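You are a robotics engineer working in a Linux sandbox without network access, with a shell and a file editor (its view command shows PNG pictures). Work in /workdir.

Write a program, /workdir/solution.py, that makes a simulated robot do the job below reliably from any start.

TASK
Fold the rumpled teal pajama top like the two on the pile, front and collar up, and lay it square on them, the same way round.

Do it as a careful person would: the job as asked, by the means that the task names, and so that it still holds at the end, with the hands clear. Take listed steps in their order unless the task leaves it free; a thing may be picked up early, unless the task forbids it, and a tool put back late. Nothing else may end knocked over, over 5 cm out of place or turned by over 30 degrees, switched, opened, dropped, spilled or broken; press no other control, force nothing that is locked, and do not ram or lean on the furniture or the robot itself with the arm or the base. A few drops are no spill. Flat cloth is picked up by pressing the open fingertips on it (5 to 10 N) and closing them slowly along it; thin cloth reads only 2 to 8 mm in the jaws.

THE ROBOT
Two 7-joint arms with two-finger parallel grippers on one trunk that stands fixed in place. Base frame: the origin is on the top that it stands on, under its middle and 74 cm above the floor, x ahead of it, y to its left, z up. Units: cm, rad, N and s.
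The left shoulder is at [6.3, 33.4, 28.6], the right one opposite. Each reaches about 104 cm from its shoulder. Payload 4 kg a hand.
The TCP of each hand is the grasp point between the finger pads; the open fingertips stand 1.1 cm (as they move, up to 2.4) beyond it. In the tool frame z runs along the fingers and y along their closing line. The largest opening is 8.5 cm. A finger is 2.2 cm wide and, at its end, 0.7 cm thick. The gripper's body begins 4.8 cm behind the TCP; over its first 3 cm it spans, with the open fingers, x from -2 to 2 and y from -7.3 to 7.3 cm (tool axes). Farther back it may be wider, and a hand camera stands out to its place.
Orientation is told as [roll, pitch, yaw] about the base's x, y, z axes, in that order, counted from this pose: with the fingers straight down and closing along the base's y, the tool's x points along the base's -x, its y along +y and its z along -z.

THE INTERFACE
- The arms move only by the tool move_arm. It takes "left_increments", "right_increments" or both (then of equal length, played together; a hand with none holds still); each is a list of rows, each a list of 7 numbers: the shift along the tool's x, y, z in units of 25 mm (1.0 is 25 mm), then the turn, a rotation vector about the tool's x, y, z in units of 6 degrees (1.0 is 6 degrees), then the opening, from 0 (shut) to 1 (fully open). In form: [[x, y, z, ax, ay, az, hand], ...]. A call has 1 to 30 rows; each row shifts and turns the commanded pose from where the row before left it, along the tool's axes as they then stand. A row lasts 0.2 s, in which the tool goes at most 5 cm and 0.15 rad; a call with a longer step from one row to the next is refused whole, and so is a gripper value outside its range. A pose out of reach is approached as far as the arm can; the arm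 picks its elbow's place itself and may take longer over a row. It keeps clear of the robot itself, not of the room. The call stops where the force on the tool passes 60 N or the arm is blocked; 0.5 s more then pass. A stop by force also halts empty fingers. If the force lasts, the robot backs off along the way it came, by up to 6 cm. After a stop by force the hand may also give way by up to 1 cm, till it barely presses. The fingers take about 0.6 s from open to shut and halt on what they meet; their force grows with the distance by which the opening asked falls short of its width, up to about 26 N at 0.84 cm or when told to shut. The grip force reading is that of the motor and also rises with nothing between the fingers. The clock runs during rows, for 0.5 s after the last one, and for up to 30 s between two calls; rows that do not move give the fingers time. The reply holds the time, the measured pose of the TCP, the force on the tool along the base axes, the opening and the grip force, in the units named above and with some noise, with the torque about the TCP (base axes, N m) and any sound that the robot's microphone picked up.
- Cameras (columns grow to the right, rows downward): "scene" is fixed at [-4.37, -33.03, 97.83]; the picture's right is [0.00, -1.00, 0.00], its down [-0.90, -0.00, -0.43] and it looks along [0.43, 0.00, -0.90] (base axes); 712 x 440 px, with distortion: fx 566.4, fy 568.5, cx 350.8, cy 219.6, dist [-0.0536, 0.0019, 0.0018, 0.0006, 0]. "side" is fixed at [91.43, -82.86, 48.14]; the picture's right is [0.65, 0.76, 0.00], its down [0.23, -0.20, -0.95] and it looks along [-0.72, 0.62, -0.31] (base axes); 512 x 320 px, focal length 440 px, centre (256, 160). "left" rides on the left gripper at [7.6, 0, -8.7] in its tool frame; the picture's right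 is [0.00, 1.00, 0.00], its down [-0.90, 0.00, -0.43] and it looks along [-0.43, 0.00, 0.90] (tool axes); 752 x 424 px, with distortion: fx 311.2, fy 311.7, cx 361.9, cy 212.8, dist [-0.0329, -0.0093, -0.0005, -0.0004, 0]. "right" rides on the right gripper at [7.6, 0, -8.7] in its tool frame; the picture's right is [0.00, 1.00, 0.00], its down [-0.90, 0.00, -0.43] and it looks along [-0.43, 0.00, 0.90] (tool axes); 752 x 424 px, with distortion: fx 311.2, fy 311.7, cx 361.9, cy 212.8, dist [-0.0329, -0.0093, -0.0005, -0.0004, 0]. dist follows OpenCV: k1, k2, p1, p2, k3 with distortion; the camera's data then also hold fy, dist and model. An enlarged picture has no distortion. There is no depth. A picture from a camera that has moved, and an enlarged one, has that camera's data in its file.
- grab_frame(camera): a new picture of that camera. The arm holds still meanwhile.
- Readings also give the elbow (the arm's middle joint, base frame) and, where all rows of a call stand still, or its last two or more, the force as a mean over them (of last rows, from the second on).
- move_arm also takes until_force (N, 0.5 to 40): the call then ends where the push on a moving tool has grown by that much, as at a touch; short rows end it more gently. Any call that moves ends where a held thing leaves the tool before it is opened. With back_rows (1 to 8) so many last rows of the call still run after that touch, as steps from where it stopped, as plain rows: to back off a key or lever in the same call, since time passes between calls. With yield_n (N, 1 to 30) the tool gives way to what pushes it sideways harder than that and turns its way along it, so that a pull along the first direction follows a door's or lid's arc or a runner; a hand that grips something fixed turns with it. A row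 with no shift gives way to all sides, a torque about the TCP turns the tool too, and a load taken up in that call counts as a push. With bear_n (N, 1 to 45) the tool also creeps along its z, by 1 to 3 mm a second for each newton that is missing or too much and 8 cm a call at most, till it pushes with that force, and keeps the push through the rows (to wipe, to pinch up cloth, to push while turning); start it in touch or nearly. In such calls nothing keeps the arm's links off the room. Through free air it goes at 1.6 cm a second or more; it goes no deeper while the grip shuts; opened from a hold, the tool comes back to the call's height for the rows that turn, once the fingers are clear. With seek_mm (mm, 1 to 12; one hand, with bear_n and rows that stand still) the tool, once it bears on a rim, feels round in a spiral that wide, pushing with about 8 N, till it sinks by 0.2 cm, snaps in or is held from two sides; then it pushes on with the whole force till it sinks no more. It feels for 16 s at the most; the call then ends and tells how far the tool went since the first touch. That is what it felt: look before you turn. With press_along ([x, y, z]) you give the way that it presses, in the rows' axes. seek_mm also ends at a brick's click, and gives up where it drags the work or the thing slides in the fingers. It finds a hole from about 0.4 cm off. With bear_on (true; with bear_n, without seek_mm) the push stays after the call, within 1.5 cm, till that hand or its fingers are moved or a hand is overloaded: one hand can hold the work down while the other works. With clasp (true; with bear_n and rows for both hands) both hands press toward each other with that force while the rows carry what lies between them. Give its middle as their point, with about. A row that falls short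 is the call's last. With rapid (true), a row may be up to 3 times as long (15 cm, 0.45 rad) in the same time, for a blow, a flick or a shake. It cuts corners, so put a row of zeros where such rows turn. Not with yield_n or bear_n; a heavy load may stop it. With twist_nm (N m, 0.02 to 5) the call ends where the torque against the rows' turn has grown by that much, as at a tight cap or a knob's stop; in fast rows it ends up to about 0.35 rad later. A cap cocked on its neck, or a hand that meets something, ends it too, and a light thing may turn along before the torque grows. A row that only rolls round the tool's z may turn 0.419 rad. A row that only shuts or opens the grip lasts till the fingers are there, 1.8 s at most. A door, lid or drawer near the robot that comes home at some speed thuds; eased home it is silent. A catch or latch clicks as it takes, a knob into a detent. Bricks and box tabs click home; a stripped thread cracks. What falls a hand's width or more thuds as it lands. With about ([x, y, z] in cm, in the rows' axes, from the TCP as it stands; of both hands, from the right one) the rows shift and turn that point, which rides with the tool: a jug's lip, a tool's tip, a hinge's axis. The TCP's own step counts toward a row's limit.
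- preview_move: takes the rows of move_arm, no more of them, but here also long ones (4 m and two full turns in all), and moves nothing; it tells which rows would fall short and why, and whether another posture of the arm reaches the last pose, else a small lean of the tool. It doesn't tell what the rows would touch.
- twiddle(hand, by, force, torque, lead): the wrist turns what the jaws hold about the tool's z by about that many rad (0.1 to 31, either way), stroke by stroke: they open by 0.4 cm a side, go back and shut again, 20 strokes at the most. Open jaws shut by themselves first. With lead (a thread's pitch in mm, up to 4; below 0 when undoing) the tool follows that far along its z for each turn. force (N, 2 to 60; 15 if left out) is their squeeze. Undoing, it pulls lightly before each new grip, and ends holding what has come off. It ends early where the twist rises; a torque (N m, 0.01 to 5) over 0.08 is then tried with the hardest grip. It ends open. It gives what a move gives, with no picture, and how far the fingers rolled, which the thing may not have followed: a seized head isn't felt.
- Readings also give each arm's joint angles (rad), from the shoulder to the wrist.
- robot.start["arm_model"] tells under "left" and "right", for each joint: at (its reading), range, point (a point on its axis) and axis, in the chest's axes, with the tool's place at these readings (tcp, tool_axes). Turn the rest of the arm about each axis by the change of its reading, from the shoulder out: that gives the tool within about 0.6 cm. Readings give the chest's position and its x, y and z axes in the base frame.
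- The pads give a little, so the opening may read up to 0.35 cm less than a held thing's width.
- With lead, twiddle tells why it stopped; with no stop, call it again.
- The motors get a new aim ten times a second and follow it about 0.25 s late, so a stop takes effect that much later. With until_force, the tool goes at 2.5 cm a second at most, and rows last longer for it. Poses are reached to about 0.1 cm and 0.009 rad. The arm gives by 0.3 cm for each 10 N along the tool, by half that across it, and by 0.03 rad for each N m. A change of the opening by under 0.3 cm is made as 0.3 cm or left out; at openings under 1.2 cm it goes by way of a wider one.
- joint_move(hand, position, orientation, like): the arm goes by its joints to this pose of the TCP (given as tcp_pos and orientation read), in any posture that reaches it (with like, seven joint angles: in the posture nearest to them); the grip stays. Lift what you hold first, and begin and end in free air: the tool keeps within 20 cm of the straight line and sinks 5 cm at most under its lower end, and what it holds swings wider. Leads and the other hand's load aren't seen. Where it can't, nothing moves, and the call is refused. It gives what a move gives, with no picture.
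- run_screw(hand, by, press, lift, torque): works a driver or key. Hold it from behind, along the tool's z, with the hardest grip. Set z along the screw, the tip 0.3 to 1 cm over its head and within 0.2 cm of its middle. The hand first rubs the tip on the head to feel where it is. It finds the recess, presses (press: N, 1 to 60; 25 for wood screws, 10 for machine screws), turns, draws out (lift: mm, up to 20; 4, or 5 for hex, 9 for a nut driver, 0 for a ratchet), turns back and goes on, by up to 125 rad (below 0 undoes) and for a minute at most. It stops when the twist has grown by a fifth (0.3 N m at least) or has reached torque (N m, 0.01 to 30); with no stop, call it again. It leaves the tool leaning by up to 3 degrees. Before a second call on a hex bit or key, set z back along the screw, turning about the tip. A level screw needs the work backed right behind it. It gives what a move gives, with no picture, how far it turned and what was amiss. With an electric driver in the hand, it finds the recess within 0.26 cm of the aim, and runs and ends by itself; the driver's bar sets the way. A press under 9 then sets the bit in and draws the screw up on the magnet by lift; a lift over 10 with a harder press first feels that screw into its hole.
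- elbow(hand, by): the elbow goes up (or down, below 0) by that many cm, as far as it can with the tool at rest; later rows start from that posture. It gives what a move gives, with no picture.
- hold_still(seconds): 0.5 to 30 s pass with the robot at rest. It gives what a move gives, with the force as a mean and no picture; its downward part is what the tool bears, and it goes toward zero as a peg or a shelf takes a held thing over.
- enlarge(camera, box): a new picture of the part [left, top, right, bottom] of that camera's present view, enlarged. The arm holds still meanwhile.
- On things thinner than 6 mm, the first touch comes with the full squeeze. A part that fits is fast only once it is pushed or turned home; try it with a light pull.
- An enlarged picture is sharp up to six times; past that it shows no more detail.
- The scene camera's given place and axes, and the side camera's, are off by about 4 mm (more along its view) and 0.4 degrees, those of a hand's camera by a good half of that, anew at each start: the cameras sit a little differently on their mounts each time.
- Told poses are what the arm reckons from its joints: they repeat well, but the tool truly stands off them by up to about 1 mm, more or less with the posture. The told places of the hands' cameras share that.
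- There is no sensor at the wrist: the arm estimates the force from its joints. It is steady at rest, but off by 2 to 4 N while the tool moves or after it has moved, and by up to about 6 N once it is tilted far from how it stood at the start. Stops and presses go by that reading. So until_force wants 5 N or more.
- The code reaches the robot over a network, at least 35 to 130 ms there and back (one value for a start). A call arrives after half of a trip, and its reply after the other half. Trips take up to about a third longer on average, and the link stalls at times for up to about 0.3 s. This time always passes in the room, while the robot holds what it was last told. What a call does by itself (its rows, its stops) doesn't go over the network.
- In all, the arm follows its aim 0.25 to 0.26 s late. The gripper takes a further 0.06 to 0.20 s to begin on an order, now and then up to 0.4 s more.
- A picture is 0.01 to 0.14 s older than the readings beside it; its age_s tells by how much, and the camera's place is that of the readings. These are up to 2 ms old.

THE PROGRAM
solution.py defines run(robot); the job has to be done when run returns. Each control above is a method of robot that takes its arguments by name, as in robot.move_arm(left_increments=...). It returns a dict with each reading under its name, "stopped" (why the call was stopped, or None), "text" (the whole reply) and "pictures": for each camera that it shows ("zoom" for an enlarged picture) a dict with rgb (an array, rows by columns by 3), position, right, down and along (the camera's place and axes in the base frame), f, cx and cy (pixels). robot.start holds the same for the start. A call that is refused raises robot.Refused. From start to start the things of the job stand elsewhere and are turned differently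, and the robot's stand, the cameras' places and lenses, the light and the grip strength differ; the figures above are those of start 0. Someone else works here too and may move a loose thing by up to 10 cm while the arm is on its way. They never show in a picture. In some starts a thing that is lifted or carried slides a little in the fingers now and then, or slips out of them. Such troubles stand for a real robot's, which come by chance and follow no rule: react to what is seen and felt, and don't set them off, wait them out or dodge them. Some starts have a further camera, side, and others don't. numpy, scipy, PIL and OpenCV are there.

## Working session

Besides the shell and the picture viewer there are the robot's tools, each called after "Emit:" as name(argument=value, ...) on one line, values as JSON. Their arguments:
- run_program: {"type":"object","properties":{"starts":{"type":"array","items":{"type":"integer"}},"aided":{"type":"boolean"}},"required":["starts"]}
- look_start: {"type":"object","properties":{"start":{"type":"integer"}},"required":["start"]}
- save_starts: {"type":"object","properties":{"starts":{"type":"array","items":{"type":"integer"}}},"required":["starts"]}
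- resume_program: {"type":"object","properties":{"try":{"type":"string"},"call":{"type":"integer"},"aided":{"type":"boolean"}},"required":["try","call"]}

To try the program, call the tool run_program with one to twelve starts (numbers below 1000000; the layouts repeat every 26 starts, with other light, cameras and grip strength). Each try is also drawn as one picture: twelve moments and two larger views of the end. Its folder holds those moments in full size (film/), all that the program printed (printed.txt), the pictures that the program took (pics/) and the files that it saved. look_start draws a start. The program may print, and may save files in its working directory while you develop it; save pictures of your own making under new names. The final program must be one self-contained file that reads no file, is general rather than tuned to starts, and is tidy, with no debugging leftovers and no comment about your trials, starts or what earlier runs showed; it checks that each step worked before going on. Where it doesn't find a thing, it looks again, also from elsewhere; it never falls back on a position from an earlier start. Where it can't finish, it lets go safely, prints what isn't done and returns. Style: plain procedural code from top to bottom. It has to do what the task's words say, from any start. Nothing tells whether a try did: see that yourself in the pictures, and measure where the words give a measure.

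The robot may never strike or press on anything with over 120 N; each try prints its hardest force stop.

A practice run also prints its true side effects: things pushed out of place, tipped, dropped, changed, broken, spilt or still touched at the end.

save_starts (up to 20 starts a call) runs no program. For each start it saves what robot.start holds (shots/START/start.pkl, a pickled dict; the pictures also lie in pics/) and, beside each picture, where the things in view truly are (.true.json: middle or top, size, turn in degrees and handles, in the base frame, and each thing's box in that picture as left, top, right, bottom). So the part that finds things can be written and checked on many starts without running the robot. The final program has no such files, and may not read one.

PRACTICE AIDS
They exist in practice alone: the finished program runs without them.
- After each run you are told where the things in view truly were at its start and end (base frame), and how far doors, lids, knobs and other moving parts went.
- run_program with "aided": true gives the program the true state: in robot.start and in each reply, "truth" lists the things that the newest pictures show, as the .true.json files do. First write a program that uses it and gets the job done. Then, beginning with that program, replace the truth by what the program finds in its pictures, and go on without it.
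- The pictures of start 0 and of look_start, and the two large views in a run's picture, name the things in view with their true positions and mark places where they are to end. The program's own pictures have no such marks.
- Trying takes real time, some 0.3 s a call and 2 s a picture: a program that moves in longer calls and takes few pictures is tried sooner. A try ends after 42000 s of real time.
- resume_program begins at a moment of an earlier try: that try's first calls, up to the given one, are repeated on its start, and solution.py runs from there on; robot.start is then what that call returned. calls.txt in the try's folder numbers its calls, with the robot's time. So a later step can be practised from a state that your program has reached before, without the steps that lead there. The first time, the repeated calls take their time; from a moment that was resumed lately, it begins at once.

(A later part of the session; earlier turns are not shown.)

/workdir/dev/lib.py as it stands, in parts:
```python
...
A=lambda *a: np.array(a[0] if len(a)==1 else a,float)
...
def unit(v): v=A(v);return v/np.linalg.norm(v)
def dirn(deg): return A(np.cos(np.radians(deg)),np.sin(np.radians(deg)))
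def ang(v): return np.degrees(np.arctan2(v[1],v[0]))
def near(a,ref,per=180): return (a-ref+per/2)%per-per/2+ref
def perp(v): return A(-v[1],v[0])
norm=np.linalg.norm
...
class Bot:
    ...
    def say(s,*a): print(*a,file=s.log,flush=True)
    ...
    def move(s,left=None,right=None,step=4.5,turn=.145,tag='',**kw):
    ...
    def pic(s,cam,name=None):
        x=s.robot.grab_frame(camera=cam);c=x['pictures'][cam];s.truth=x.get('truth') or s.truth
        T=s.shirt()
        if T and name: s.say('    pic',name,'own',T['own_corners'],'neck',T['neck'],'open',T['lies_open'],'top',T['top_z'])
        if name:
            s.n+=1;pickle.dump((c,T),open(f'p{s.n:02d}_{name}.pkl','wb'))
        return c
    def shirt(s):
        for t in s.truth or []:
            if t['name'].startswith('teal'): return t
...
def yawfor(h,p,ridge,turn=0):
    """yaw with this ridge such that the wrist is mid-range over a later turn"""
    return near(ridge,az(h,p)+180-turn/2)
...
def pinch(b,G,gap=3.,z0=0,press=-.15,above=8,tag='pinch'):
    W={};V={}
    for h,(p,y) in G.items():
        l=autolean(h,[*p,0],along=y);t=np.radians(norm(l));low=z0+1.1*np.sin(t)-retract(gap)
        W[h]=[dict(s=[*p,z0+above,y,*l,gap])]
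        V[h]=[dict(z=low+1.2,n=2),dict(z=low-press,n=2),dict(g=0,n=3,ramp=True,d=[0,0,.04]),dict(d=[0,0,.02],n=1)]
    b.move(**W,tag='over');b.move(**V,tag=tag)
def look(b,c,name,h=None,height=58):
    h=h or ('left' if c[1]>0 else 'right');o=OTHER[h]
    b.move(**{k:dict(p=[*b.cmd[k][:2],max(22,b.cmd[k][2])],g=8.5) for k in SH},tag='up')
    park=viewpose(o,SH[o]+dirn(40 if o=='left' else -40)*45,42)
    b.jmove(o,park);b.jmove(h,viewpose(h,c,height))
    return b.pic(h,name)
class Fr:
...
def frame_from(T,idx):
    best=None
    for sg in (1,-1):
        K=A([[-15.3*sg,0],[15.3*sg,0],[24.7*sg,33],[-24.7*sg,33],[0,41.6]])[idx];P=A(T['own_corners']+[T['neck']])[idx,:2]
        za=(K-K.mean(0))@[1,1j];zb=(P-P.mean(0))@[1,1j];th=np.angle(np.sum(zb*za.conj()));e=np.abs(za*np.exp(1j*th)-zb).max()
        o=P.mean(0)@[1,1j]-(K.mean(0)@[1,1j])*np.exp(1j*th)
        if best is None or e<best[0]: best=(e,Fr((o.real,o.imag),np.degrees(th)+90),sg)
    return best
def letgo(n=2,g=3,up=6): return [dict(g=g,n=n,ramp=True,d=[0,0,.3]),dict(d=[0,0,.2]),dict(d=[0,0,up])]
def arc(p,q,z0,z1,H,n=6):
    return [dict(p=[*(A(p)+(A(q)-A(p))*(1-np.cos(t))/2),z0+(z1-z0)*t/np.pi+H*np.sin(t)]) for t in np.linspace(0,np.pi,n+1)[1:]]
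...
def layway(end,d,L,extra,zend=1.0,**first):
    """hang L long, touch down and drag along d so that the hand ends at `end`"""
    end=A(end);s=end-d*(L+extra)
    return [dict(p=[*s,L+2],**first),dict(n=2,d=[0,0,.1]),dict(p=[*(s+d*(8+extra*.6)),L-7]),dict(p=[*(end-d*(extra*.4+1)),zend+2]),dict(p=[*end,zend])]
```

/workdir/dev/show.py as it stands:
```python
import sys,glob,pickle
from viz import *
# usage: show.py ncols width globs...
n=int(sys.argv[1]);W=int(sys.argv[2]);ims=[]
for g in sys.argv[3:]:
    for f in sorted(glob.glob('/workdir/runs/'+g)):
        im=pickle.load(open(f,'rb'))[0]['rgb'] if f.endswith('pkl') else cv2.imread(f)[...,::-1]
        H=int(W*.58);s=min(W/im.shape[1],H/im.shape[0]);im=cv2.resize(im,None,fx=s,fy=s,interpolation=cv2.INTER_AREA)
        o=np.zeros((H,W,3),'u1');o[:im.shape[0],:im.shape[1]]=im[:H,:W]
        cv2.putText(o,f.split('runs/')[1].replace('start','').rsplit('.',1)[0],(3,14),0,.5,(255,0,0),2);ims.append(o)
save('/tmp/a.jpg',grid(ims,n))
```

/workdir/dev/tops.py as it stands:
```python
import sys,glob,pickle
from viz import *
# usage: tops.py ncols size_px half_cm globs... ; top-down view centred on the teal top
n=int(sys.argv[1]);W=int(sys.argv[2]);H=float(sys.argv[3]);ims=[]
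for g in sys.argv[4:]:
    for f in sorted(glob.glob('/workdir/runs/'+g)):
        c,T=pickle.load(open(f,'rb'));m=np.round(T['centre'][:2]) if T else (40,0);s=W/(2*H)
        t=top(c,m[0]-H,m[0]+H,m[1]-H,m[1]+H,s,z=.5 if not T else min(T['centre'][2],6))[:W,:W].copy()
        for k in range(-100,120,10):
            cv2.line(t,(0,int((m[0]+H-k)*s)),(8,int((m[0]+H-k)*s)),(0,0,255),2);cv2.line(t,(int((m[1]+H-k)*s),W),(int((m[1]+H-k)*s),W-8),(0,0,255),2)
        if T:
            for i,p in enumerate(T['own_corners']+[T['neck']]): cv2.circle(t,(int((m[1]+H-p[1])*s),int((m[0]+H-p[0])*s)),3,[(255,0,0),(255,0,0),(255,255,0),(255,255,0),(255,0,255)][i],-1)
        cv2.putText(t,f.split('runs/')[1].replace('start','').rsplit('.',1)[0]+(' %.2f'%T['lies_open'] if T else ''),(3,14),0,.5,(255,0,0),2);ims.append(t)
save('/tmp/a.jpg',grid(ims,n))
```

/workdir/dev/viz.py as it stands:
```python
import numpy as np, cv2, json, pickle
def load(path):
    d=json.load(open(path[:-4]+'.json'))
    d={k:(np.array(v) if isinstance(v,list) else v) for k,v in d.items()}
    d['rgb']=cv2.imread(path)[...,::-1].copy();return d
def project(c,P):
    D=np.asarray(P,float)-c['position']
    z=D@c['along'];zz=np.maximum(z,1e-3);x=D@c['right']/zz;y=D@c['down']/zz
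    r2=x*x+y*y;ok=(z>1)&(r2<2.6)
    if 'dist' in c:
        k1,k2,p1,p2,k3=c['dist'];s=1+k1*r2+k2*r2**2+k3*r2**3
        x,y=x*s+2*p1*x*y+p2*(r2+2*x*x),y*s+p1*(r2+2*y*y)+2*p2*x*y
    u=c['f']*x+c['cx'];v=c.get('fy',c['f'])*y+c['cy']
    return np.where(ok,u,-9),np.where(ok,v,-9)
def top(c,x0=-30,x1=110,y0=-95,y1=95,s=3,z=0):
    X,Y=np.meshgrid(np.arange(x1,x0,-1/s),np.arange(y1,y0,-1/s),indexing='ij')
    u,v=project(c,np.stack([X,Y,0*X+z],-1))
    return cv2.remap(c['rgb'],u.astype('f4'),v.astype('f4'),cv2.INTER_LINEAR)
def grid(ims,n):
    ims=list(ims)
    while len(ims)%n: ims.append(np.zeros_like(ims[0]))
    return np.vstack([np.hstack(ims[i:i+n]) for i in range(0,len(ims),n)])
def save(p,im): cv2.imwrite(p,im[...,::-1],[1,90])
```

```bash
cd /workdir/dev; cat > lay.py <<'E'
import json,glob
from viz import *
ims=[]
for s in [0,1,2,4,5,6,9,10,12,14,15,16,17,19,20,23,24,25,7,18]:
    T={}
    for f in glob.glob(f'../shots/{s}/pics/*.true.json'):
        for t in json.load(open(f))['things']:
            if t['name'].startswith('teal'): T['heap']=t
            elif t['name'].startswith('folded') and t['centre'][2]>2: T['pile']=t
    c=load(f'../shots/{s}/pics/000_scene.png');S=1.8
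    im=top(c,-40,110,-85,95,S)
    for cam in ('left','right'):
        b=top(load(f'../shots/{s}/pics/000_{cam}.png'),-40,110,-85,95,S);m=im.sum(2)==0;im[m]=b[m]
    px=lambda p:(int((95-p[1])*S),int((110-p[0])*S))
    for p in ((6,33),(6,-33),(5,0)): cv2.circle(im,px(p),10,(255,0,0),2)
    if 'pile' in T:
        p=np.array(T['pile']['centre'][:2]);a=np.radians(T['pile']['yaw']+90);cv2.arrowedLine(im,px(p),px(p+20*np.array([np.cos(a),np.sin(a)])),(0,0,255),2)
    print(s,T.get('pile',{}).get('centre'),T.get('pile',{}).get('yaw'),T.get('heap',{}).get('centre'))
    cv2.putText(im,str(s),(3,20),0,.7,(255,0,255),2);ims.append(im[:270,:324])
save('/tmp/a.jpg',grid(ims,5))
E
python lay.py; cat ../runs/009_start18/calls.txt | tr '\n' ';'; grep pic ../runs/009_start18/log.txt
```

```text
0 [57.7, -26.4, 3.1] 1.0 [30.4, -25.7, 2.2]
1 None None [66.9, -50.0, 2.2]
2 [45.3, 1.0, 3.1] 46.0 [29.5, -18.0, 2.2]
4 [56.4, 27.7, 3.1] 91.0 [46.1, 0.5, 2.2]
5 [59.5, -6.1, 3.1] 46.0 [38.1, -29.4, 2.2]
6 None None [20.0, 16.0, 2.2]
9 [57.7, -26.4, 3.1] 1.0 [30.9, -26.2, 2.2]
10 [52.7, -21.4, 3.1] 1.0 [26.8, -15.5, 2.2]
12 [56.4, 27.7, 3.1] 91.0 [56.0, 1.4, 2.2]
14 [52.4, 1.0, 3.1] 46.0 [32.1, -13.3, 2.2]
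15 [37.9, 70.1, 3.1] 136.0 [60.5, 52.9, 2.2]
16 [52.7, -21.4, 3.1] 1.0 [23.0, -14.1, 2.2]
17 [45.0, 70.1, 3.1] 136.0 [54.6, 45.9, 2.2]
19 [52.4, 1.0, 3.1] 46.0 [34.6, -14.2, 2.2]
20 [56.4, 27.7, 3.1] 91.0 [51.2, -5.7, 2.2]
23 [46.4, 27.7, 3.1] 91.0 [43.5, 2.9, 2.2]
24 [26.4, 27.7, 3.1] 91.0 [23.6, -2.2, 2.2]
25 [27.3, 45.3, 3.1] 136.0 [44.4, 25.9, 2.2]
7 None None [54.0, -53.5, 2.2]
18 None None [59.6, -45.7, 2.2]
1 8.3 s joint_move;2 15.9 s joint_move;3 18.9 s move_arm;4 26.7 s move_arm;5 33.3 s move_arm;6 37.6 s move_arm;7 42.1 s joint_move;8 42.2 s grab_frame;9 44.5 s move_arm;10 52.4 s move_arm;11 59.4 s move_arm;12 61.4 s move_arm;13 62.9 s move_arm;14 67.2 s joint_move;15 71.0 s joint_move;16 71.1 s grab_frame;17 76.1 s move_arm;18 83.8 s move_arm;19 85.2 s move_arm;20 85.2 s grab_frame;21 85.3 s grab_frame;22 90.8 s move_arm;23 92.2 s move_arm;24 95.8 s joint_move;25 98.2 s joint_move;26 98.3 s grab_frame;    pic trail own [[37.6, -10.8, 2.3], [38.9, -2.7, 0.2], [27.9, -2.5, 0.1], [49.5, -42.6, 2.6]] neck [39.8, -22.0, 0.2] open 0.43 top 4.7
    pic diag own [[56.2, -28.4, 0.2], [65.6, -0.7, 1.2], [39.1, 19.2, 0.1], [22.3, -25.7, 0.1]] neck [38.0, -5.7, 0.3] open 0.8 top 3.1
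    pic hang2 own [[50.6, -31.0, 0.2], [61.2, -3.9, 1.2], [34.5, 15.9, 0.1], [24.3, -19.8, 6.6]] neck [36.5, -8.6, 0.3] open 0.65 top 14.3
    pic hang2 own [[50.6, -31.0, 0.2], [61.2, -3.9, 1.2], [34.5, 15.9, 0.1], [24.2, -19.1, 6.7]] neck [36.4, -8.6, 0.3] open 0.65 top 14.3
    pic flat own [[43.6, -41.0, 0.2], [61.5, -17.1, 1.2], [39.3, -22.0, 0.1], [21.0, -22.7, 0.2]] neck [42.0, -19.6, 1.9] open 0.44 top 5.1
```

View /tmp/a.jpg

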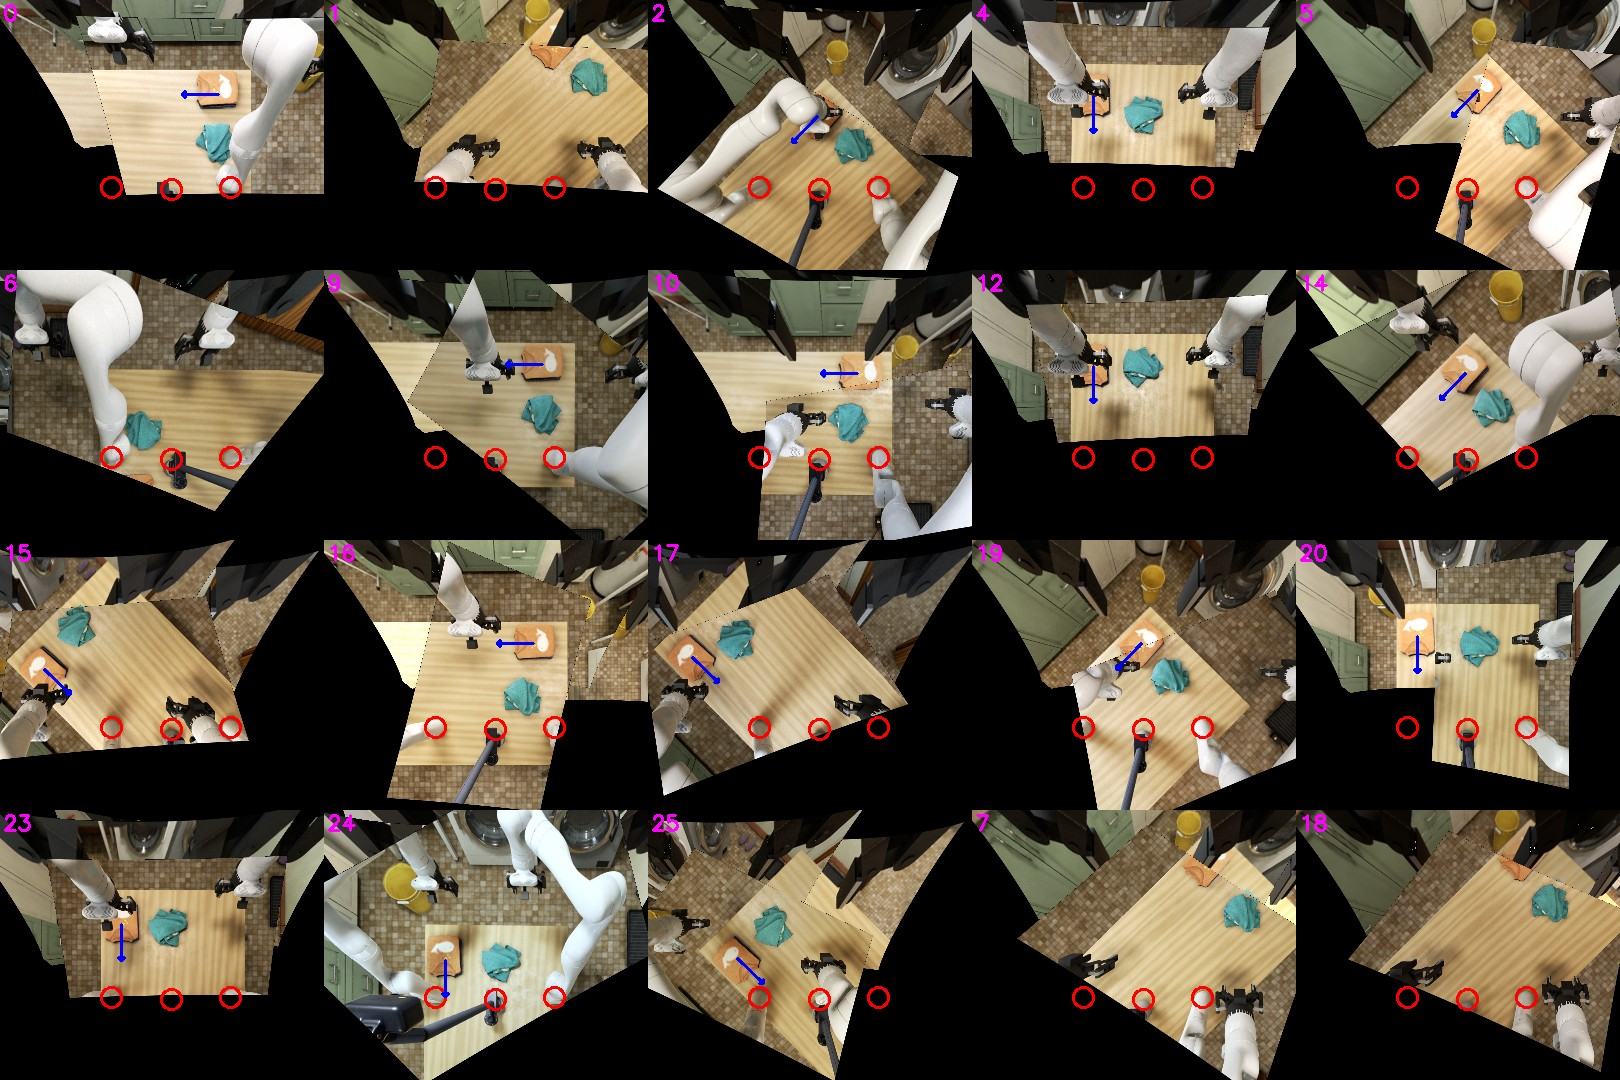

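```bash
cd /workdir; cat > solution.py <<'E'
import sys; sys.path.insert(0,'/workdir/dev')
from lib import *
def snap(b,name):
    for c in ('side','scene'):
        try: b.pic(c,name)
        except b.robot.Refused: pass
def fold(b,G,lineo,linen,H=.45,zend=1.5,tag='fold',z0=0,snapit=False):
    """G: hand->(point, ridge); mirror about the line"""
    pinch(b,{h:(p,yawfor(h,p,r)) for h,(p,r) in G.items()},z0=z0)
    W={}
    for h,(p,r) in G.items():
        d=(p-lineo)@linen;q=p-2*d*linen
        W[h]=arc(p,q,.5,zend,abs(d)*H*2*.8)
    b.move(**{h:w+letgo() for h,w in W.items()},tag=tag)
def run(robot):
    b=Bot(robot);b.pic('right');T=b.shirt();K=A(T['own_corners'])[:,:2]
    i,j=(0,1) if K[0][1]>K[1][1] else (1,0)
    u=unit(K[i]-K[j]);v=perp(u)
    if v@(A(T['centre'][:2])-K[i])<0: v=-v
    pa,pb=K[i]-u*1.2+v*1.2,K[j]+u*1.2+v*1.2;w=norm(pa-pb);b.say('w',w)
    d=dirn(150);u2=dirn(60);e=A(24,-4);turn=60-ang(u)
    yl,yr=yawfor('left',pa,ang(u),turn),yawfor('right',pb,ang(u),turn)
    pinch(b,{'left':(pa,yl),'right':(pb,yr)})
    L=41;WL=layway(e+u2*w/2,d,L,6,yaw=yl+turn);WR=layway(e-u2*w/2,d,L,6,yaw=yr+turn)
    b.move(left=[dict(d=[0,0,20])]+WL[:2],right=[dict(d=[0,0,20])]+WR[:2],tag='hang');snap(b,'hang')
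    b.move(left=WL[2:]+letgo(),right=WR[2:]+letgo(),tag='lay')
    look(b,(48,-15),'flat');T=b.shirt();K=A(T['own_corners'])[:,:2]
    err,F,sg=frame_from(T,[0,1,2,3,4]);b.say('frame',err,F.o,F.hd)
    if err>3.5: return
    for s in (1,-1):
        cuff=max(K[2:],key=lambda p:s*(p@F.ex));cp=cuff-s*F.ex*1.8-F.ey*1.
        fold(b,{'left':(F(s*13.7,2),F.hd),'right':(cp,F.hd)},F(s*9.3,0),F.ex,tag='side')
        look(b,(48,-15),'side')
    G={'left':(F(-6.8,2),F.hd+90),'right':(F(6.8,2),F.hd+90)}
    W={};V={};X={}
    for h,(p,r) in G.items():
        l=F.ex*(20 if h=='left' else -20);y=yawfor(h,p,r);q=p+F.ey*2*(19.6-2)
        W[h]=[dict(s=[*p,8,y,*l,3])]
        V[h]=[dict(z=1.6,n=2),dict(z=.55,n=2),dict(g=0,n=3,ramp=True,d=[0,0,.04]),dict(d=[0,0,.02],n=1)]
        X[h]=[dict(w,base=l) for w in arc(p,q,.6,2.2,14)]+letgo()
    b.move(**W,tag='over');b.move(**V,tag='pinch');b.move(**X,tag='cross')
    look(b,(48,-15),'cross')
    pile=max((t for t in b.truth if t['name'].startswith('folded')),key=lambda t:t['centre'][2]);b.say(pile)
    P=Fr(pile['centre'][:2],pile['yaw']+90)
    p=F(0,22);y=yawfor('right',p,F.hd+90);turn=near(P.hd+90,y)-y
    pinch(b,{'right':(p,y)},gap=3.5,z0=.3)
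    end=P(0,-11.45+2.4);Lh=21;s0=end+P.ey*(Lh+3)
    b.move(right=[dict(p=[*F(0,26),12]),dict(p=[*F(0,38),Lh+6]),dict(p=[*s0,Lh+6.5],yaw=y+turn),dict(n=2,d=[0,0,.1])],tag='carry');snap(b,'carry')
    b.move(right=[dict(p=[*(s0-P.ey*6),Lh]),dict(p=[*(end+P.ey*2),8]),dict(p=[*end,6])]+letgo(),tag='put')
    look(b,(75,-28),'end',h='right',height=45)
E
```

```text
(no output)
```

Emit:
resume_program(try="009_start18", call=16, aided=true)

```text
start 18: the program ran to its end; ended at 97 s after 11 calls; force stops 0; side effects: none; picture: runs/010_start18/film.png
truly, at the start (base frame, cm): teal pajama top middle [59.6, -45.7, 2.2], its own corners (two of the hem, then the upper outer ends) [[63.8, -49.3, 0.3], [58.9, -45.5, 0.2], [63.9, -40.1, 0.1], [50.9, -54.4, 0.2]], the middle of its top edge [54.5, -42.9, 0.2], 22% lying open
truly, at the end (base frame, cm): teal pajama top middle [41.6, -13.2, 0.5], its own corners (two of the hem, then the upper outer ends) [[16.5, -17.3, 1.6], [32.0, 8.3, 1.9], [58.5, 1.3, 0.2], [39.2, -38.1, 0.1]], the middle of its top edge [59.4, -22.9, 0.2], 89% lying open
```

```bash
cd /workdir/dev; cat ../runs/010_start18/log.txt | cut -c1-220; python tops.py 1 640 36 '010_*/p03*'; cp /tmp/a.jpg /tmp/b.jpg; python show.py 2 500 '010_*/p0[12]*'; python -c "
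import cv2,numpy as np
a=cv2.imread('/tmp/a.jpg');b=cv2.imread('/tmp/b.jpg');o=np.zeros((640,1140,3),'u1');o[:,:640]=b;o[:290,640:]=a[:,:500];o[290:580,640:]=a[:,500:];cv2.imwrite('/tmp/a.jpg',o)"
```

```text
w 26.85149568825498
[over] t=76.7 (+5.6, 21 rows) real 4s 
    l [64.4 -1.3  8.1 71.5  0.2 -0.1] err [0.3  0.18 0.08] 0.2 F [0.8, 0.2, 0.0] gap 2.95 0.0 q [ 0.3  1.2 -1.   0.7  0.9  1.5  1. ]
    r [ 55.2 -26.9   7.9 251.   -0.2  -0.2] err [-0.21 -0.02 -0.06] 0.3 F [-0.6, -2.7, -0.4] gap 2.95 0.0 q [ 0.2  0.7  0.2  1.6 -0.1  0.9  1.2]
[pinch] t=80.6 (+3.9, 8 rows) real 47s 
    l [64.4 -1.3  0.3 71.4  0.   0. ] err [0.32 0.19 0.15] 0.1 F [1.3, -0.9, 2.4] gap 0.36 40.9 q [ 0.3  1.3 -0.9  0.8  0.9  1.3  1. ]
    r [ 55.3 -27.    0.3 251.5  -0.3  -0. ] err [-0.16 -0.07  0.17] 0.3 F [-0.1, 1.0, 5.9] gap 0.36 41.4 q [ 0.2  0.8  0.1  1.7 -0.1  0.7  1.2]
[hang] t=84.7 (+4.1, 14 rows) real 55s 
    l [ 71.6 -15.8  43.   60.2  35.3 -26.2] err [ 0.23  0.12 -0.11] 0.2 F [1.7, -2.3, 0.7] gap 0.36 40.3 q [ 0.4  0.9 -1.   0.6  1.   1.2  1.2]
    r [ 58.  -39.2  43.  240.1   3.6  -0.8] err [-0.04 -0.06 -0.11] 0.4 F [-0.1, -0.8, -1.3] gap 0.36 40.3 q [-0.   0.5  0.3  0.7 -0.1  1.9  1.2]
    pic hang own [[57.3, -40.5, 42.8], [71.9, -14.3, 43.5], [74.9, -11.9, 8.9], [57.3, -43.9, 8.9]] neck [67.4, -27.3, 1.9] open 0.14 top 44.3
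    pic hang own [[57.3, -40.5, 42.8], [71.9, -14.3, 43.5], [74.9, -12.0, 9.0], [57.2, -43.9, 8.8]] neck [67.3, -27.3, 1.9] open 0.14 top 44.3
[lay] t=89.6 (+4.9, 20 rows) real 47s 
    l [31.   7.7  7.5 60.3  0.2  0.1] err [ 0.3   0.03 -0.05] 0.3 F [-0.1, -0.6, 0.6] gap 3.0 0.0 q [ 0.1  0.7 -1.   2.1  0.8  0.9  0.5]
    r [ 17.  -15.7   7.7 240.1  -5.6  -8.2] err [-0.26 -0.1   0.2 ] 0.2 F [0.9, -0.8, -0.3] gap 3.04 0.1 q [ 1.   0.3  0.   2.4 -0.   0.6  0.1]
[up] t=91.0 (+1.4, 4 rows) real 1s 
    l [30.9  7.6 21.9 60.3  0.   0. ] err [ 0.15 -0.06 -0.09] 0.3 F [1.6, -1.3, 1.4] gap 8.53 0.1 q [-0.1  0.5 -1.4  1.8  0.5  1.2  0.7]
    r [ 17.1 -15.7  22.2 240.   -0.3   0. ] err [-0.16 -0.11  0.17] 0.3 F [1.0, -0.7, -1.2] gap 8.48 0.1 q [ 1.  -0.2  0.   2.2 -0.   1.1  0.1]
[jm] t=94.5 (+3.5, 0 rows) real 3s 
    l [ 33.   55.7  28.8 220.2  19.6  16.5] err [-0.04  0.01 -0.01] 0.2 F [1.5, -1.3, 0.9] gap 8.53 0.1 q [-1.  -0.2 -0.2  2.1 -0.1  0.8  0.1]
[jm] t=96.9 (+2.4, 0 rows) real 2s 
    r [ 36.4 -20.   44.8 203.3  23.5  10.3] err [-0.02 -0.03 -0.  ] 0.2 F [1.8, -1.6, -1.6] gap 8.48 0.0 q [ 0.4 -0.3 -0.   1.7 -0.   1.3  0. ]
    pic flat own [[16.5, -17.3, 1.6], [32.0, 8.3, 1.9], [58.5, 1.3, 0.2], [39.2, -38.1, 0.1]] neck [59.4, -22.9, 0.2] open 0.89 top 2.5
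frame 4.5686437799552 [22.1224415 -3.6304416] -28.01969350274068
```

View /tmp/a.jpg

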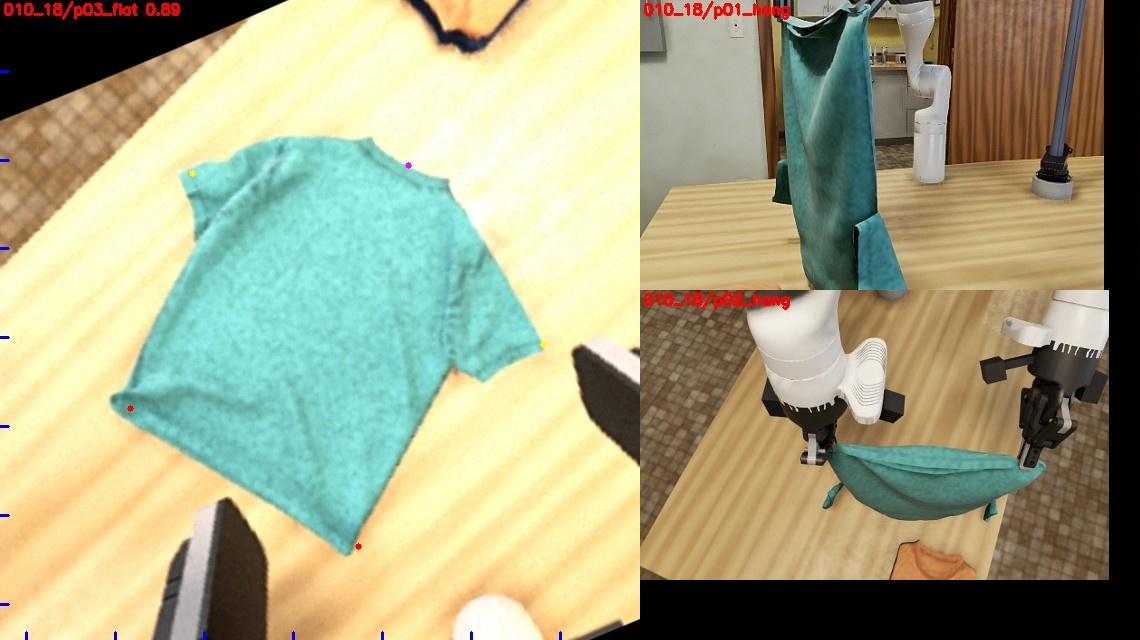

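```bash
cd /workdir; cat runs/010_start18/calls.txt | tr '\n' ';'; python - <<'E'
s=open('solution.py').read()
a=s.index("    b=Bot(robot);b.pic('right')");c=s.index("    G={'left':(F(-6.8,2)")
s=s[:a]+'''    b=Bot(robot);b.pic('right');T=b.shirt();K=A(T['own_corners'])[:,:2]
    err,F,sg=frame_from(T,[0,1,4]);b.say('frame',err,F.o,F.hd)
    for s in (1,-1):
        cuff=max(K[2:],key=lambda p:s*(p@F.ex));cp=cuff-s*F.ex*1.5-F.ey*1.3
        hp=F(s*13.6,2.2);ct=F(s*23.2,31.5)
        pinch(b,{'left':(hp,yawfor('left',hp,F.hd)),'right':(cp,yawfor('right',cp,F.hd))})
        b.move(left=[dict(p=[*hp,1.],n=3)]+arc(hp,F(s*(18.4-13.6),2.2),1,1.5,3)+letgo(),right=[dict(p=[*ct,1.5],n=3)]+arc(ct,F(s*(18.4-23.2),31.5),1.5,1.8,10)+letgo(),tag='side')
        look(b,(48,-15),'side')
'''+s[c:]
open('solution.py','w').write(s)
E
```

```text
1 8.3 s joint_move;2 15.9 s joint_move;3 18.9 s move_arm;4 26.7 s move_arm;5 33.3 s move_arm;6 37.6 s move_arm;7 42.1 s joint_move;8 42.2 s grab_frame;9 44.5 s move_arm;10 52.4 s move_arm;11 59.4 s move_arm;12 61.4 s move_arm;13 62.9 s move_arm;14 67.2 s joint_move;15 71.0 s joint_move;16 71.1 s grab_frame;17 71.2 s grab_frame;18 76.7 s move_arm;19 80.6 s move_arm;20 84.7 s move_arm;21 84.9 s grab_frame;22 84.9 s grab_frame;23 89.6 s move_arm;24 91.0 s move_arm;25 94.5 s joint_move;26 96.9 s joint_move;27 96.9 s grab_frame;
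```

Emit:
resume_program(try="010_start18", call=27, aided=true)

```text
start 18: the program crashed; ended at 177 s after 22 calls; force stops 0; side effects: none; picture: runs/011_start18/film.png
truly, at the start (base frame, cm): teal pajama top middle [59.6, -45.7, 2.2], its own corners (two of the hem, then the upper outer ends) [[63.8, -49.3, 0.3], [58.9, -45.5, 0.2], [63.9, -40.1, 0.1], [50.9, -54.4, 0.2]], the middle of its top edge [54.5, -42.9, 0.2], 22% lying open
truly, at the end (base frame, cm): teal pajama top middle [44.3, -11.8, 1.3], its own corners (two of the hem, then the upper outer ends) [[26.8, -3.2, 0.4], [25.9, 0.0, 0.7], [48.5, -24.8, 2.0], [49.6, -15.2, 2.4]], the middle of its top edge [60.8, -22.6, 0.2], 36% lying open
Traceback (most recent call last):
  File "solution.py", line 33, in run
    pile=max((t for t in b.truth if t['name'].startswith('folded')),key=lambda t:t['centre'][2]);b.say(pile)
ValueError: max() iterable argument is empty
```

```bash
cd /workdir/dev; cat ../runs/011_start18/log.txt | cut -c1-200 | grep -v '^    [lr] .*gap 8\.' ; python tops.py 3 520 28 '011_*/p0*'
```

```text
frame 1.429502691899189 [23.80095952 -3.97901036] -28.677503546749833
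[over] t=101.7 (+4.8, 17 rows) real 4s 
    l [ 19.2 -17.    8.1 151.3  -0.1   0.1] err [ 0.02 -0.02  0.09] 0.1 F [1.0, -1.7, 1.4] gap 2.95 0.0 q [-1.4 -0.9 -2.2  1.5 -0.7  1.1 -0.2]
    r [ 38.6 -36.2   8.1 151.3  -0.2   0.1] err [-0.16 -0.03  0.05] 0.2 F [0.8, -1.3, 0.2] gap 3.0 0.0 q [ 0.1  0.4  0.2  2.2 -0.2  0.6 -0.2]
[pinch] t=114.6 (+12.9, 8 rows) real 120s 
    l [ 19.2 -17.    0.3 151.4   0.2   0.1] err [ 0.02 -0.06  0.16] 0.2 F [2.7, -1.4, 3.3] gap 0.24 9.2 q [-1.4 -1.  -2.3  1.6 -0.8  1.  -0.1]
    r [ 38.7 -36.2   0.3 151.3   0.3   0.1] err [-0.06 -0.04  0.19] 0.3 F [0.5, 0.6, 6.5] gap 0.2 41.4 q [ 0.   0.6  0.1  2.3 -0.3  0.3 -0.1]
[side] t=119.9 (+5.3, 20 rows) real 68s 
    l [ 23.4  -9.3   8.  151.4   0.1   0.1] err [-0.01 -0.02 -0.04] 0.1 F [-0.2, -0.6, 0.8] gap 2.95 0.1 q [-1.4 -0.8 -2.2  1.7 -0.7  1.  -0. ]
    r [ 53.7 -15.    8.2 151.3  -0.1  -0.3] err [-0.06 -0.09 -0.08] 0.3 F [0.8, -1.8, -1.3] gap 2.95 0.1 q [ 0.5  0.7  0.2  1.6 -0.2  0.9 -0.7]
[up] t=121.4 (+1.5, 4 rows) real 17s 
[jm] t=126.9 (+5.5, 0 rows) real 13s 
[jm] t=129.8 (+2.9, 0 rows) real 2s 
    pic side own [[24.8, -4.5, 0.4], [30.3, 6.4, 1.3], [59.7, 0.8, 0.3], [48.2, -15.1, 3.4]] neck [58.5, -25.0, 0.2] open 0.6 top 4.6
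[over] t=133.8 (+4.0, 12 rows) real 3s 
    l [ 32.3   6.9   8.  151.4  -0.2  -0. ] err [ 0.01  0.02 -0.03] 0.2 F [1.0, 0.2, -0.4] gap 3.08 0.0 q [ 0.1  0.7 -0.9  2.   0.7  0.8 -1. ]
    r [ 56.7   0.7   8.1 151.2   0.3  -0. ] err [0.04 0.08 0.1 ] 0.3 F [0.7, -1.8, -0.2] gap 2.95 0.0 q [ 0.6  0.9  0.   1.1  0.   1.1 -1.1]
[pinch] t=142.0 (+8.2, 8 rows) real 124s 
    l [ 32.3   6.7   0.4 151.4   0.2  -0.3] err [ 0.03 -0.18  0.23] 0.3 F [0.2, -2.1, 8.2] gap 0.24 40.2 q [ 0.3  0.8 -0.7  2.1  0.9  0.6 -1.2]
    r [ 56.7   0.6   0.3 151.2   0.1  -0.2] err [ 0.09 -0.05  0.19] 0.2 F [1.4, -1.7, 2.5] gap 0.28 12.1 q [ 0.6  1.   0.   1.2  0.   1.  -1.1]
[side] t=147.3 (+5.3, 20 rows) real 73s 
    l [ 28.   -0.8   7.9 151.4   0.    0. ] err [-0.02  0.02 -0.1 ] 0.1 F [1.2, -1.3, 0.8] gap 3.04 0.1 q [ 0.4  0.7 -0.9  1.9  0.7  0.9 -1.2]
    r [ 49.2 -23.3   8.2 151.3   0.    0. ] err [ 0.05  0.01 -0.05] 0.0 F [1.8, -1.1, 0.1] gap 3.0 0.1 q [ 0.2  0.6 -0.   1.8  0.   0.8 -0.7]
[up] t=148.7 (+1.4, 4 rows) real 1s 
[jm] t=152.6 (+3.9, 0 rows) real 3s 
[jm] t=155.6 (+3.0, 0 rows) real 3s 
    pic side own [[26.8, -3.2, 0.4], [25.9, 0.0, 0.7], [48.5, -24.8, 2.0], [49.6, -15.2, 2.4]] neck [60.8, -22.6, 0.2] open 0.36 top 4.0
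[over] t=161.1 (+5.5, 25 rows) real 4s 
    l [ 29.5   9.8  11.3  86.8  -4.8 -12. ] err [0.65 8.73 3.28] 25.4 F [0.7, -1.1, 0.2] gap 3.0 0.0 q [-0.1  0.4 -0.9  2.2  0.2  0.6  0.8]
    r [ 24.8 -12.5  14.4 234.9  11.9  16.2] err [ 2.55 -1.57  6.41] 6.5 F [0.1, -0.8, 0.0] gap 3.04 0.0 q [-0.1 -0.1 -0.8  2.5 -0.4  0.3  0.6]
    ! right hand out of reach, approached as far as the arm can: row 21 (row 21: joint 4 at its end (1 is at the shoulder); short by 0.6 cm and 0.017 rad)
[pinch] t=162.6 (+1.5, 9 rows) real 1s 
    l [ 29.5   9.8   8.1  86.8  -4.8 -12. ] err [-0.01  0.05  7.47] 0.0 F [0.8, -2.3, 0.3] gap 3.0 0.1 q [-0.   0.5 -0.8  2.2  0.3  0.5  0.7]
    r [ 24.9 -12.4  14.2 234.9  11.9  16.2] err [ 0.01  0.03 13.59] 0.0 F [1.8, 0.0, -0.9] gap 3.04 0.0 q [-0.3 -0.1 -1.   2.5 -0.5  0.3  0.7]
    ! right hand out of reach, approached as far as the arm can: row 1 (row 1: joint 4 at its end (1 is at the shoulder); short by 4.0 cm and 0.0 rad)
[cross] t=168.1 (+5.5, 19 rows) real 15s 
    l [ 59.8 -15.9   8.8  86.9  -9.4 -17.8] err [ 0.06 -0.06  0.07] 0.3 F [0.5, -0.6, 0.5] gap 3.0 0.1 q [ 0.5  1.3 -0.7  0.4  0.3  1.4  0.9]
    r [ 53.1 -27.9   8.7 234.7   9.6  17.2] err [-0.08 -0.08  0.05] 0.3 F [-0.1, -1.2, -1.7] gap 3.0 0.1 q [-0.7  0.7 -0.9  1.9  0.5  0.6  0.6]
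[up] t=169.3 (+1.2, 3 rows) real 1s 
[jm] t=174.2 (+4.9, 0 rows) real 3s 
[jm] t=176.9 (+2.7, 0 rows) real 2s 
    pic cross own [[26.8, -3.2, 0.4], [25.9, 0.0, 0.7], [48.5, -24.8, 2.0], [49.6, -15.2, 2.4]] neck [60.8, -22.6, 0.2] open 0.36 top 4.0
```

View /tmp/a.jpg

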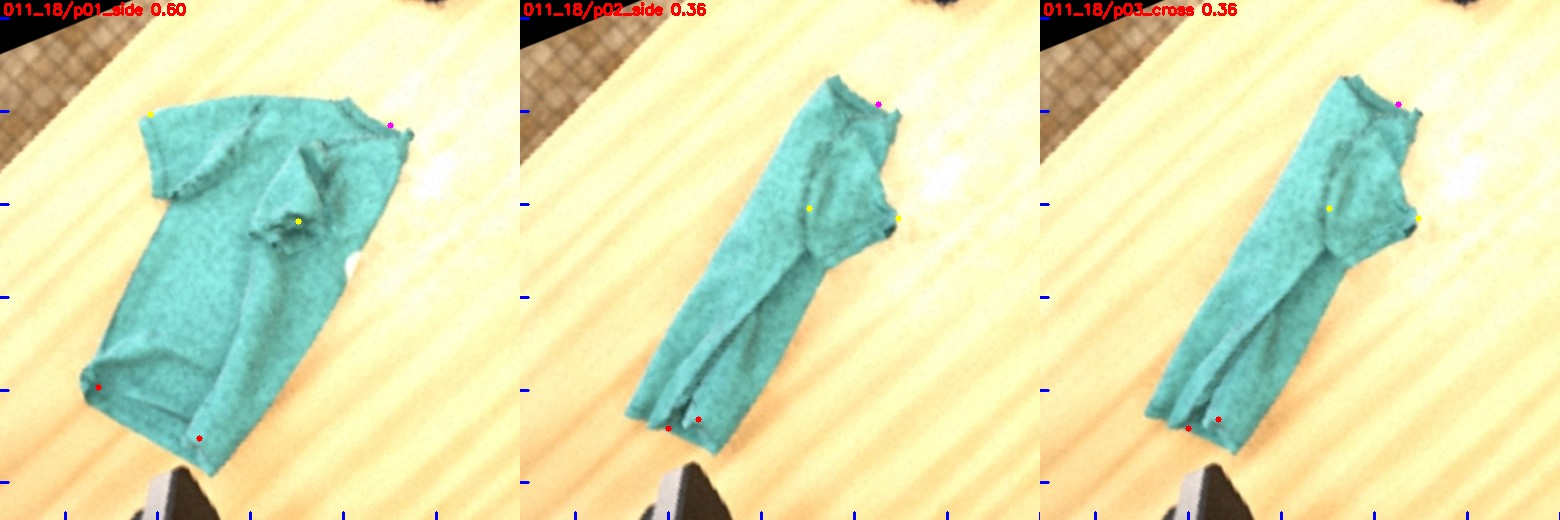

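```bash
cd /workdir; python - <<'E'
import pickle,numpy as np
np.set_printoptions(suppress=True,linewidth=200,precision=1)
for s in range(26):
    d=pickle.load(open(f'shots/{s}/start.pkl','rb'))
    c=d['pictures']['scene'];print(s,np.array(c['position']),np.round(c['along'],2),'side' in d['pictures'],d['left_tcp_pos'],d['right_tcp_pos'],d['chest position'])
print(d['arm_model'])
E
grep -h "joints allow" -r runs/*/printed.txt | head -3
```

```text
0 [ -4.4 -33.   97.8] [ 0.4  0.  -0.9] True [45.96, -1.87, 36.24] [42.37, -65.54, 31.43] [-0.0, -0.0, 28.57]
1 [ 68.8 -27.4  95. ] [-0.2  0.  -1. ] True [45.78, -4.64, 36.17] [43.61, -45.06, 32.72] [0.0, -0.01, 28.59]
2 [ 38.7 -24.  100. ] [-0.3  0.2 -0.9] True [45.1, -8.97, 29.15] [38.74, -49.41, 32.93] [-0.02, -0.02, 28.58]
3 [ 59.7 -60.7 124.1] [-0.1  0.3 -1. ] True [45.24, -8.46, 27.16] [35.53, -51.56, 33.7] [-0.01, 0.02, 28.57]
4 [21.2  1.5 85.1] [ 0.3 -0.  -0.9] True [42.08, 18.56, 34.25] [42.5, -17.55, 32.06] [0.01, 0.02, 28.58]
5 [33.1 -8.5 92.5] [-0.1 -0.2 -1. ] True [45.91, -0.32, 36.24] [40.73, -43.77, 29.22] [0.02, 0.0, 28.6]
6 [-9.3 37.4 98.1] [ 0.4 -0.2 -0.9] True [39.66, 58.9, 32.06] [37.01, 6.73, 34.02] [0.01, 0.0, 28.6]
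7 [ 71.8 -50.3  91.8] [-0.3  0.2 -0.9] True [45.58, -5.45, 36.26] [35.6, -51.61, 35.51] [0.01, 0.02, 28.57]
8 [ 69.8 -36.3  96.1] [-0.3  0.1 -1. ] True [45.87, -2.83, 36.27] [41.77, -62.6, 27.5] [-0.0, 0.01, 28.57]
9 [ 11.6 -18.5  91.5] [ 0.2 -0.1 -1. ] True [36.94, -7.21, 32.99] [35.4, -51.21, 34.08] [0.0, 0.0, 28.59]
10 [ 50.4 -25.7  92.8] [-0.4 -0.1 -0.9] True [37.27, -5.1, 34.23] [41.81, -52.7, 32.52] [0.01, 0.01, 28.61]
11 [ 68.7 -20.8  92.8] [-0.3 -0.1 -0.9] True [45.78, -4.13, 36.24] [40.89, -44.03, 30.63] [-0.0, 0.01, 28.59]
12 [23.9 -4.2 87.5] [ 0.3  0.  -1. ] True [43.52, 14.83, 35.39] [48.48, -24.58, 26.9] [0.01, 0.0, 28.56]
13 [ 69.8 -59.5 125.9] [-0.1  0.3 -0.9] True [53.75, -8.11, 32.7] [44.23, -60.87, 25.57] [0.0, 0.0, 28.56]
14 [  6.5 -40.5  96.8] [ 0.4  0.2 -0.9] True [45.52, -6.63, 36.29] [43.03, -61.71, 25.5] [0.01, -0.01, 28.59]
15 [71.  33.5 89.7] [-0.3 -0.  -0.9] True [41.92, 55.31, 29.45] [36.99, 6.92, 28.66] [-0.02, -0.01, 28.58]
16 [ 20.9 -24.1  99.6] [ 0.1  0.2 -1. ] True [45.78, -4.07, 36.26] [36.23, -51.2, 35.72] [0.0, -0.01, 28.58]
17 [66.1 44.8 92.5] [-0.3 -0.1 -0.9] True [41.64, 62.64, 29.51] [37.39, 4.09, 30.67] [-0.0, -0.0, 28.59]
18 [ 76.6 -40.9  91.6] [-0.3  0.1 -0.9] True [45.87, -2.95, 36.21] [38.53, -48.91, 33.67] [0.01, -0.01, 28.59]
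19 [ 53.8 -19.4 101.5] [-0.3 -0.1 -0.9] True [45.95, 0.86, 36.24] [42.17, -58.09, 27.89] [-0.01, 0.01, 28.58]
20 [41.   9.3 87.8] [-0.  -0.3 -1. ] True [43.11, 16.13, 34.98] [50.13, -21.03, 25.51] [0.02, -0.02, 28.58]
21 [ 71.7 -46.5  90.8] [-0.3  0.3 -0.9] True [45.8, -3.99, 36.26] [38.87, -46.98, 32.44] [-0.01, 0.01, 28.59]
22 [ 72.1 -16.8  92.4] [-0.4 -0.1 -0.9] True [45.89, -2.33, 36.25] [39.45, -49.08, 33.66] [0.0, 0.01, 28.57]
23 [19.6  2.4 90.5] [ 0.2  0.  -1. ] True [41.05, 20.73, 31.92] [49.8, -21.76, 26.3] [0.01, -0.0, 28.59]
24 [-15.1 -28.2 121.8] [ 0.4  0.2 -0.9] True [43.3, 15.48, 28.99] [41.33, -20.22, 34.73] [0.0, -0.01, 28.57]
25 [59.2 21.8 91.4] [-0.3  0.1 -0.9] True [51.34, 55.73, 25.55] [36.99, 7.06, 28.24] [0.01, 0.02, 28.58]
{'left': {'at': [-0.07208, 0.56043, 0.67579, 1.3638, -0.34924, 1.33622, -2.38848], 'range': [[-3.05433, 3.05433], [-2.19911, 2.19911], [-3.05433, 3.05433], [0.03491, 2.53073], [-3.05433, 3.05433], [-2.04204, 2.04204], [-3.05433, 3.05433]], 'point': [[6.0, 33.0, -12.83], [5.96, 33.54, 0.0], [17.07, 34.98, 17.82], [28.59, 35.31, 35.43], [43.76, 48.7, 30.39], [51.3, 55.73, 27.93], [51.32, 55.72, 11.19]], 'axis': [[0.0, 0.0, -1.0], [-0.072, 0.9974, 0.0], [0.5301, 0.0383, 0.8471], [-0.5846, 0.7401, 0.3324], [0.71, 0.665, -0.2318], [-0.6837, 0.7298, -0.0004], [0.0008, 0.0002, -1.0]], 'slides': [False, False, False, False, False, False, False], 'tcp': [51.33, 55.72, -3.02], 'tool_axes': [[-1.0, 0.0004, -0.0008], [0.0004, 1.0, 0.0002], [0.0008, 0.0002, -1.0]]}, 'right': {'at': [0.93305, 0.48939, 0.03892, 1.29015, -0.0185, 1.36048, 2.24694], 'range': [[-3.05433, 3.05433], [-2.19911, 2.19911], [-3.05433, 3.05433], [0.03491, 2.53073], [-3.05433, 3.05433], [-2.04204, 2.04204], [-3.05433, 3.05433]], 'point': [[6.0, -33.0, -12.83], [6.43, -33.32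, 0.0], [12.83, -25.75, 18.57], [18.22, -17.41, 37.13], [30.48, -1.11, 32.8], [36.95, 6.99, 30.61], [36.96, 7.02, 13.87]], 'axis': [[0.0, 0.0, 1.0], [-0.8034, 0.5954, 0.0], [-0.2799, -0.3777, -0.8826], [-0.7824, 0.6225, -0.0183], [-0.6121, -0.7632, 0.2069], [-0.7801, 0.6256, -0.0001], [-0.0013, -0.0014, 1.0]], 'slides': [False, False, False, False, False, False, False], 'tcp': [36.98, 7.04, -0.34], 'tool_axes': [[-1.0, -0.0001, -0.0013], [-0.0001, 1.0, 0.0014], [0.0013, 0.0014, -1.0]]}}
real 2.4938266277313232 ['stopped', 'text', 'time', 'left_tcp_pos', 'left_orientation', 'left_force', 'left_wrist_torque', 'left_finger_gap', 'left_grasp_force', 'left_joint angles', 'left_elbow', 'right_tcp_pos', 'right_orientation', 'right_force', 'right_wrist_torque', 'right_finger_gap', 'right_grasp_force', 'right_joint angles', 'right_elbow', "right joints allow a turn about the tool's z of", 'chest position', 'chest axes', 'truth', 'pictures'] []
right joints allow a turn about the tool's z of: [0.349, -6.283]
real 1.5652046203613281 ['stopped', 'text', 'time', 'left_tcp_pos', 'left_orientation', 'left_force', 'left_wrist_torque', 'left_finger_gap', 'left_grasp_force', 'left_joint angles', 'left_elbow', 'right_tcp_pos', 'right_orientation', 'right_force', 'right_wrist_torque', 'right_finger_gap', 'right_grasp_force', 'right_joint angles', 'right_elbow', "right joints allow a turn about the tool's z of", 'chest position', 'chest axes', 'truth', 'pictures'] []
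```

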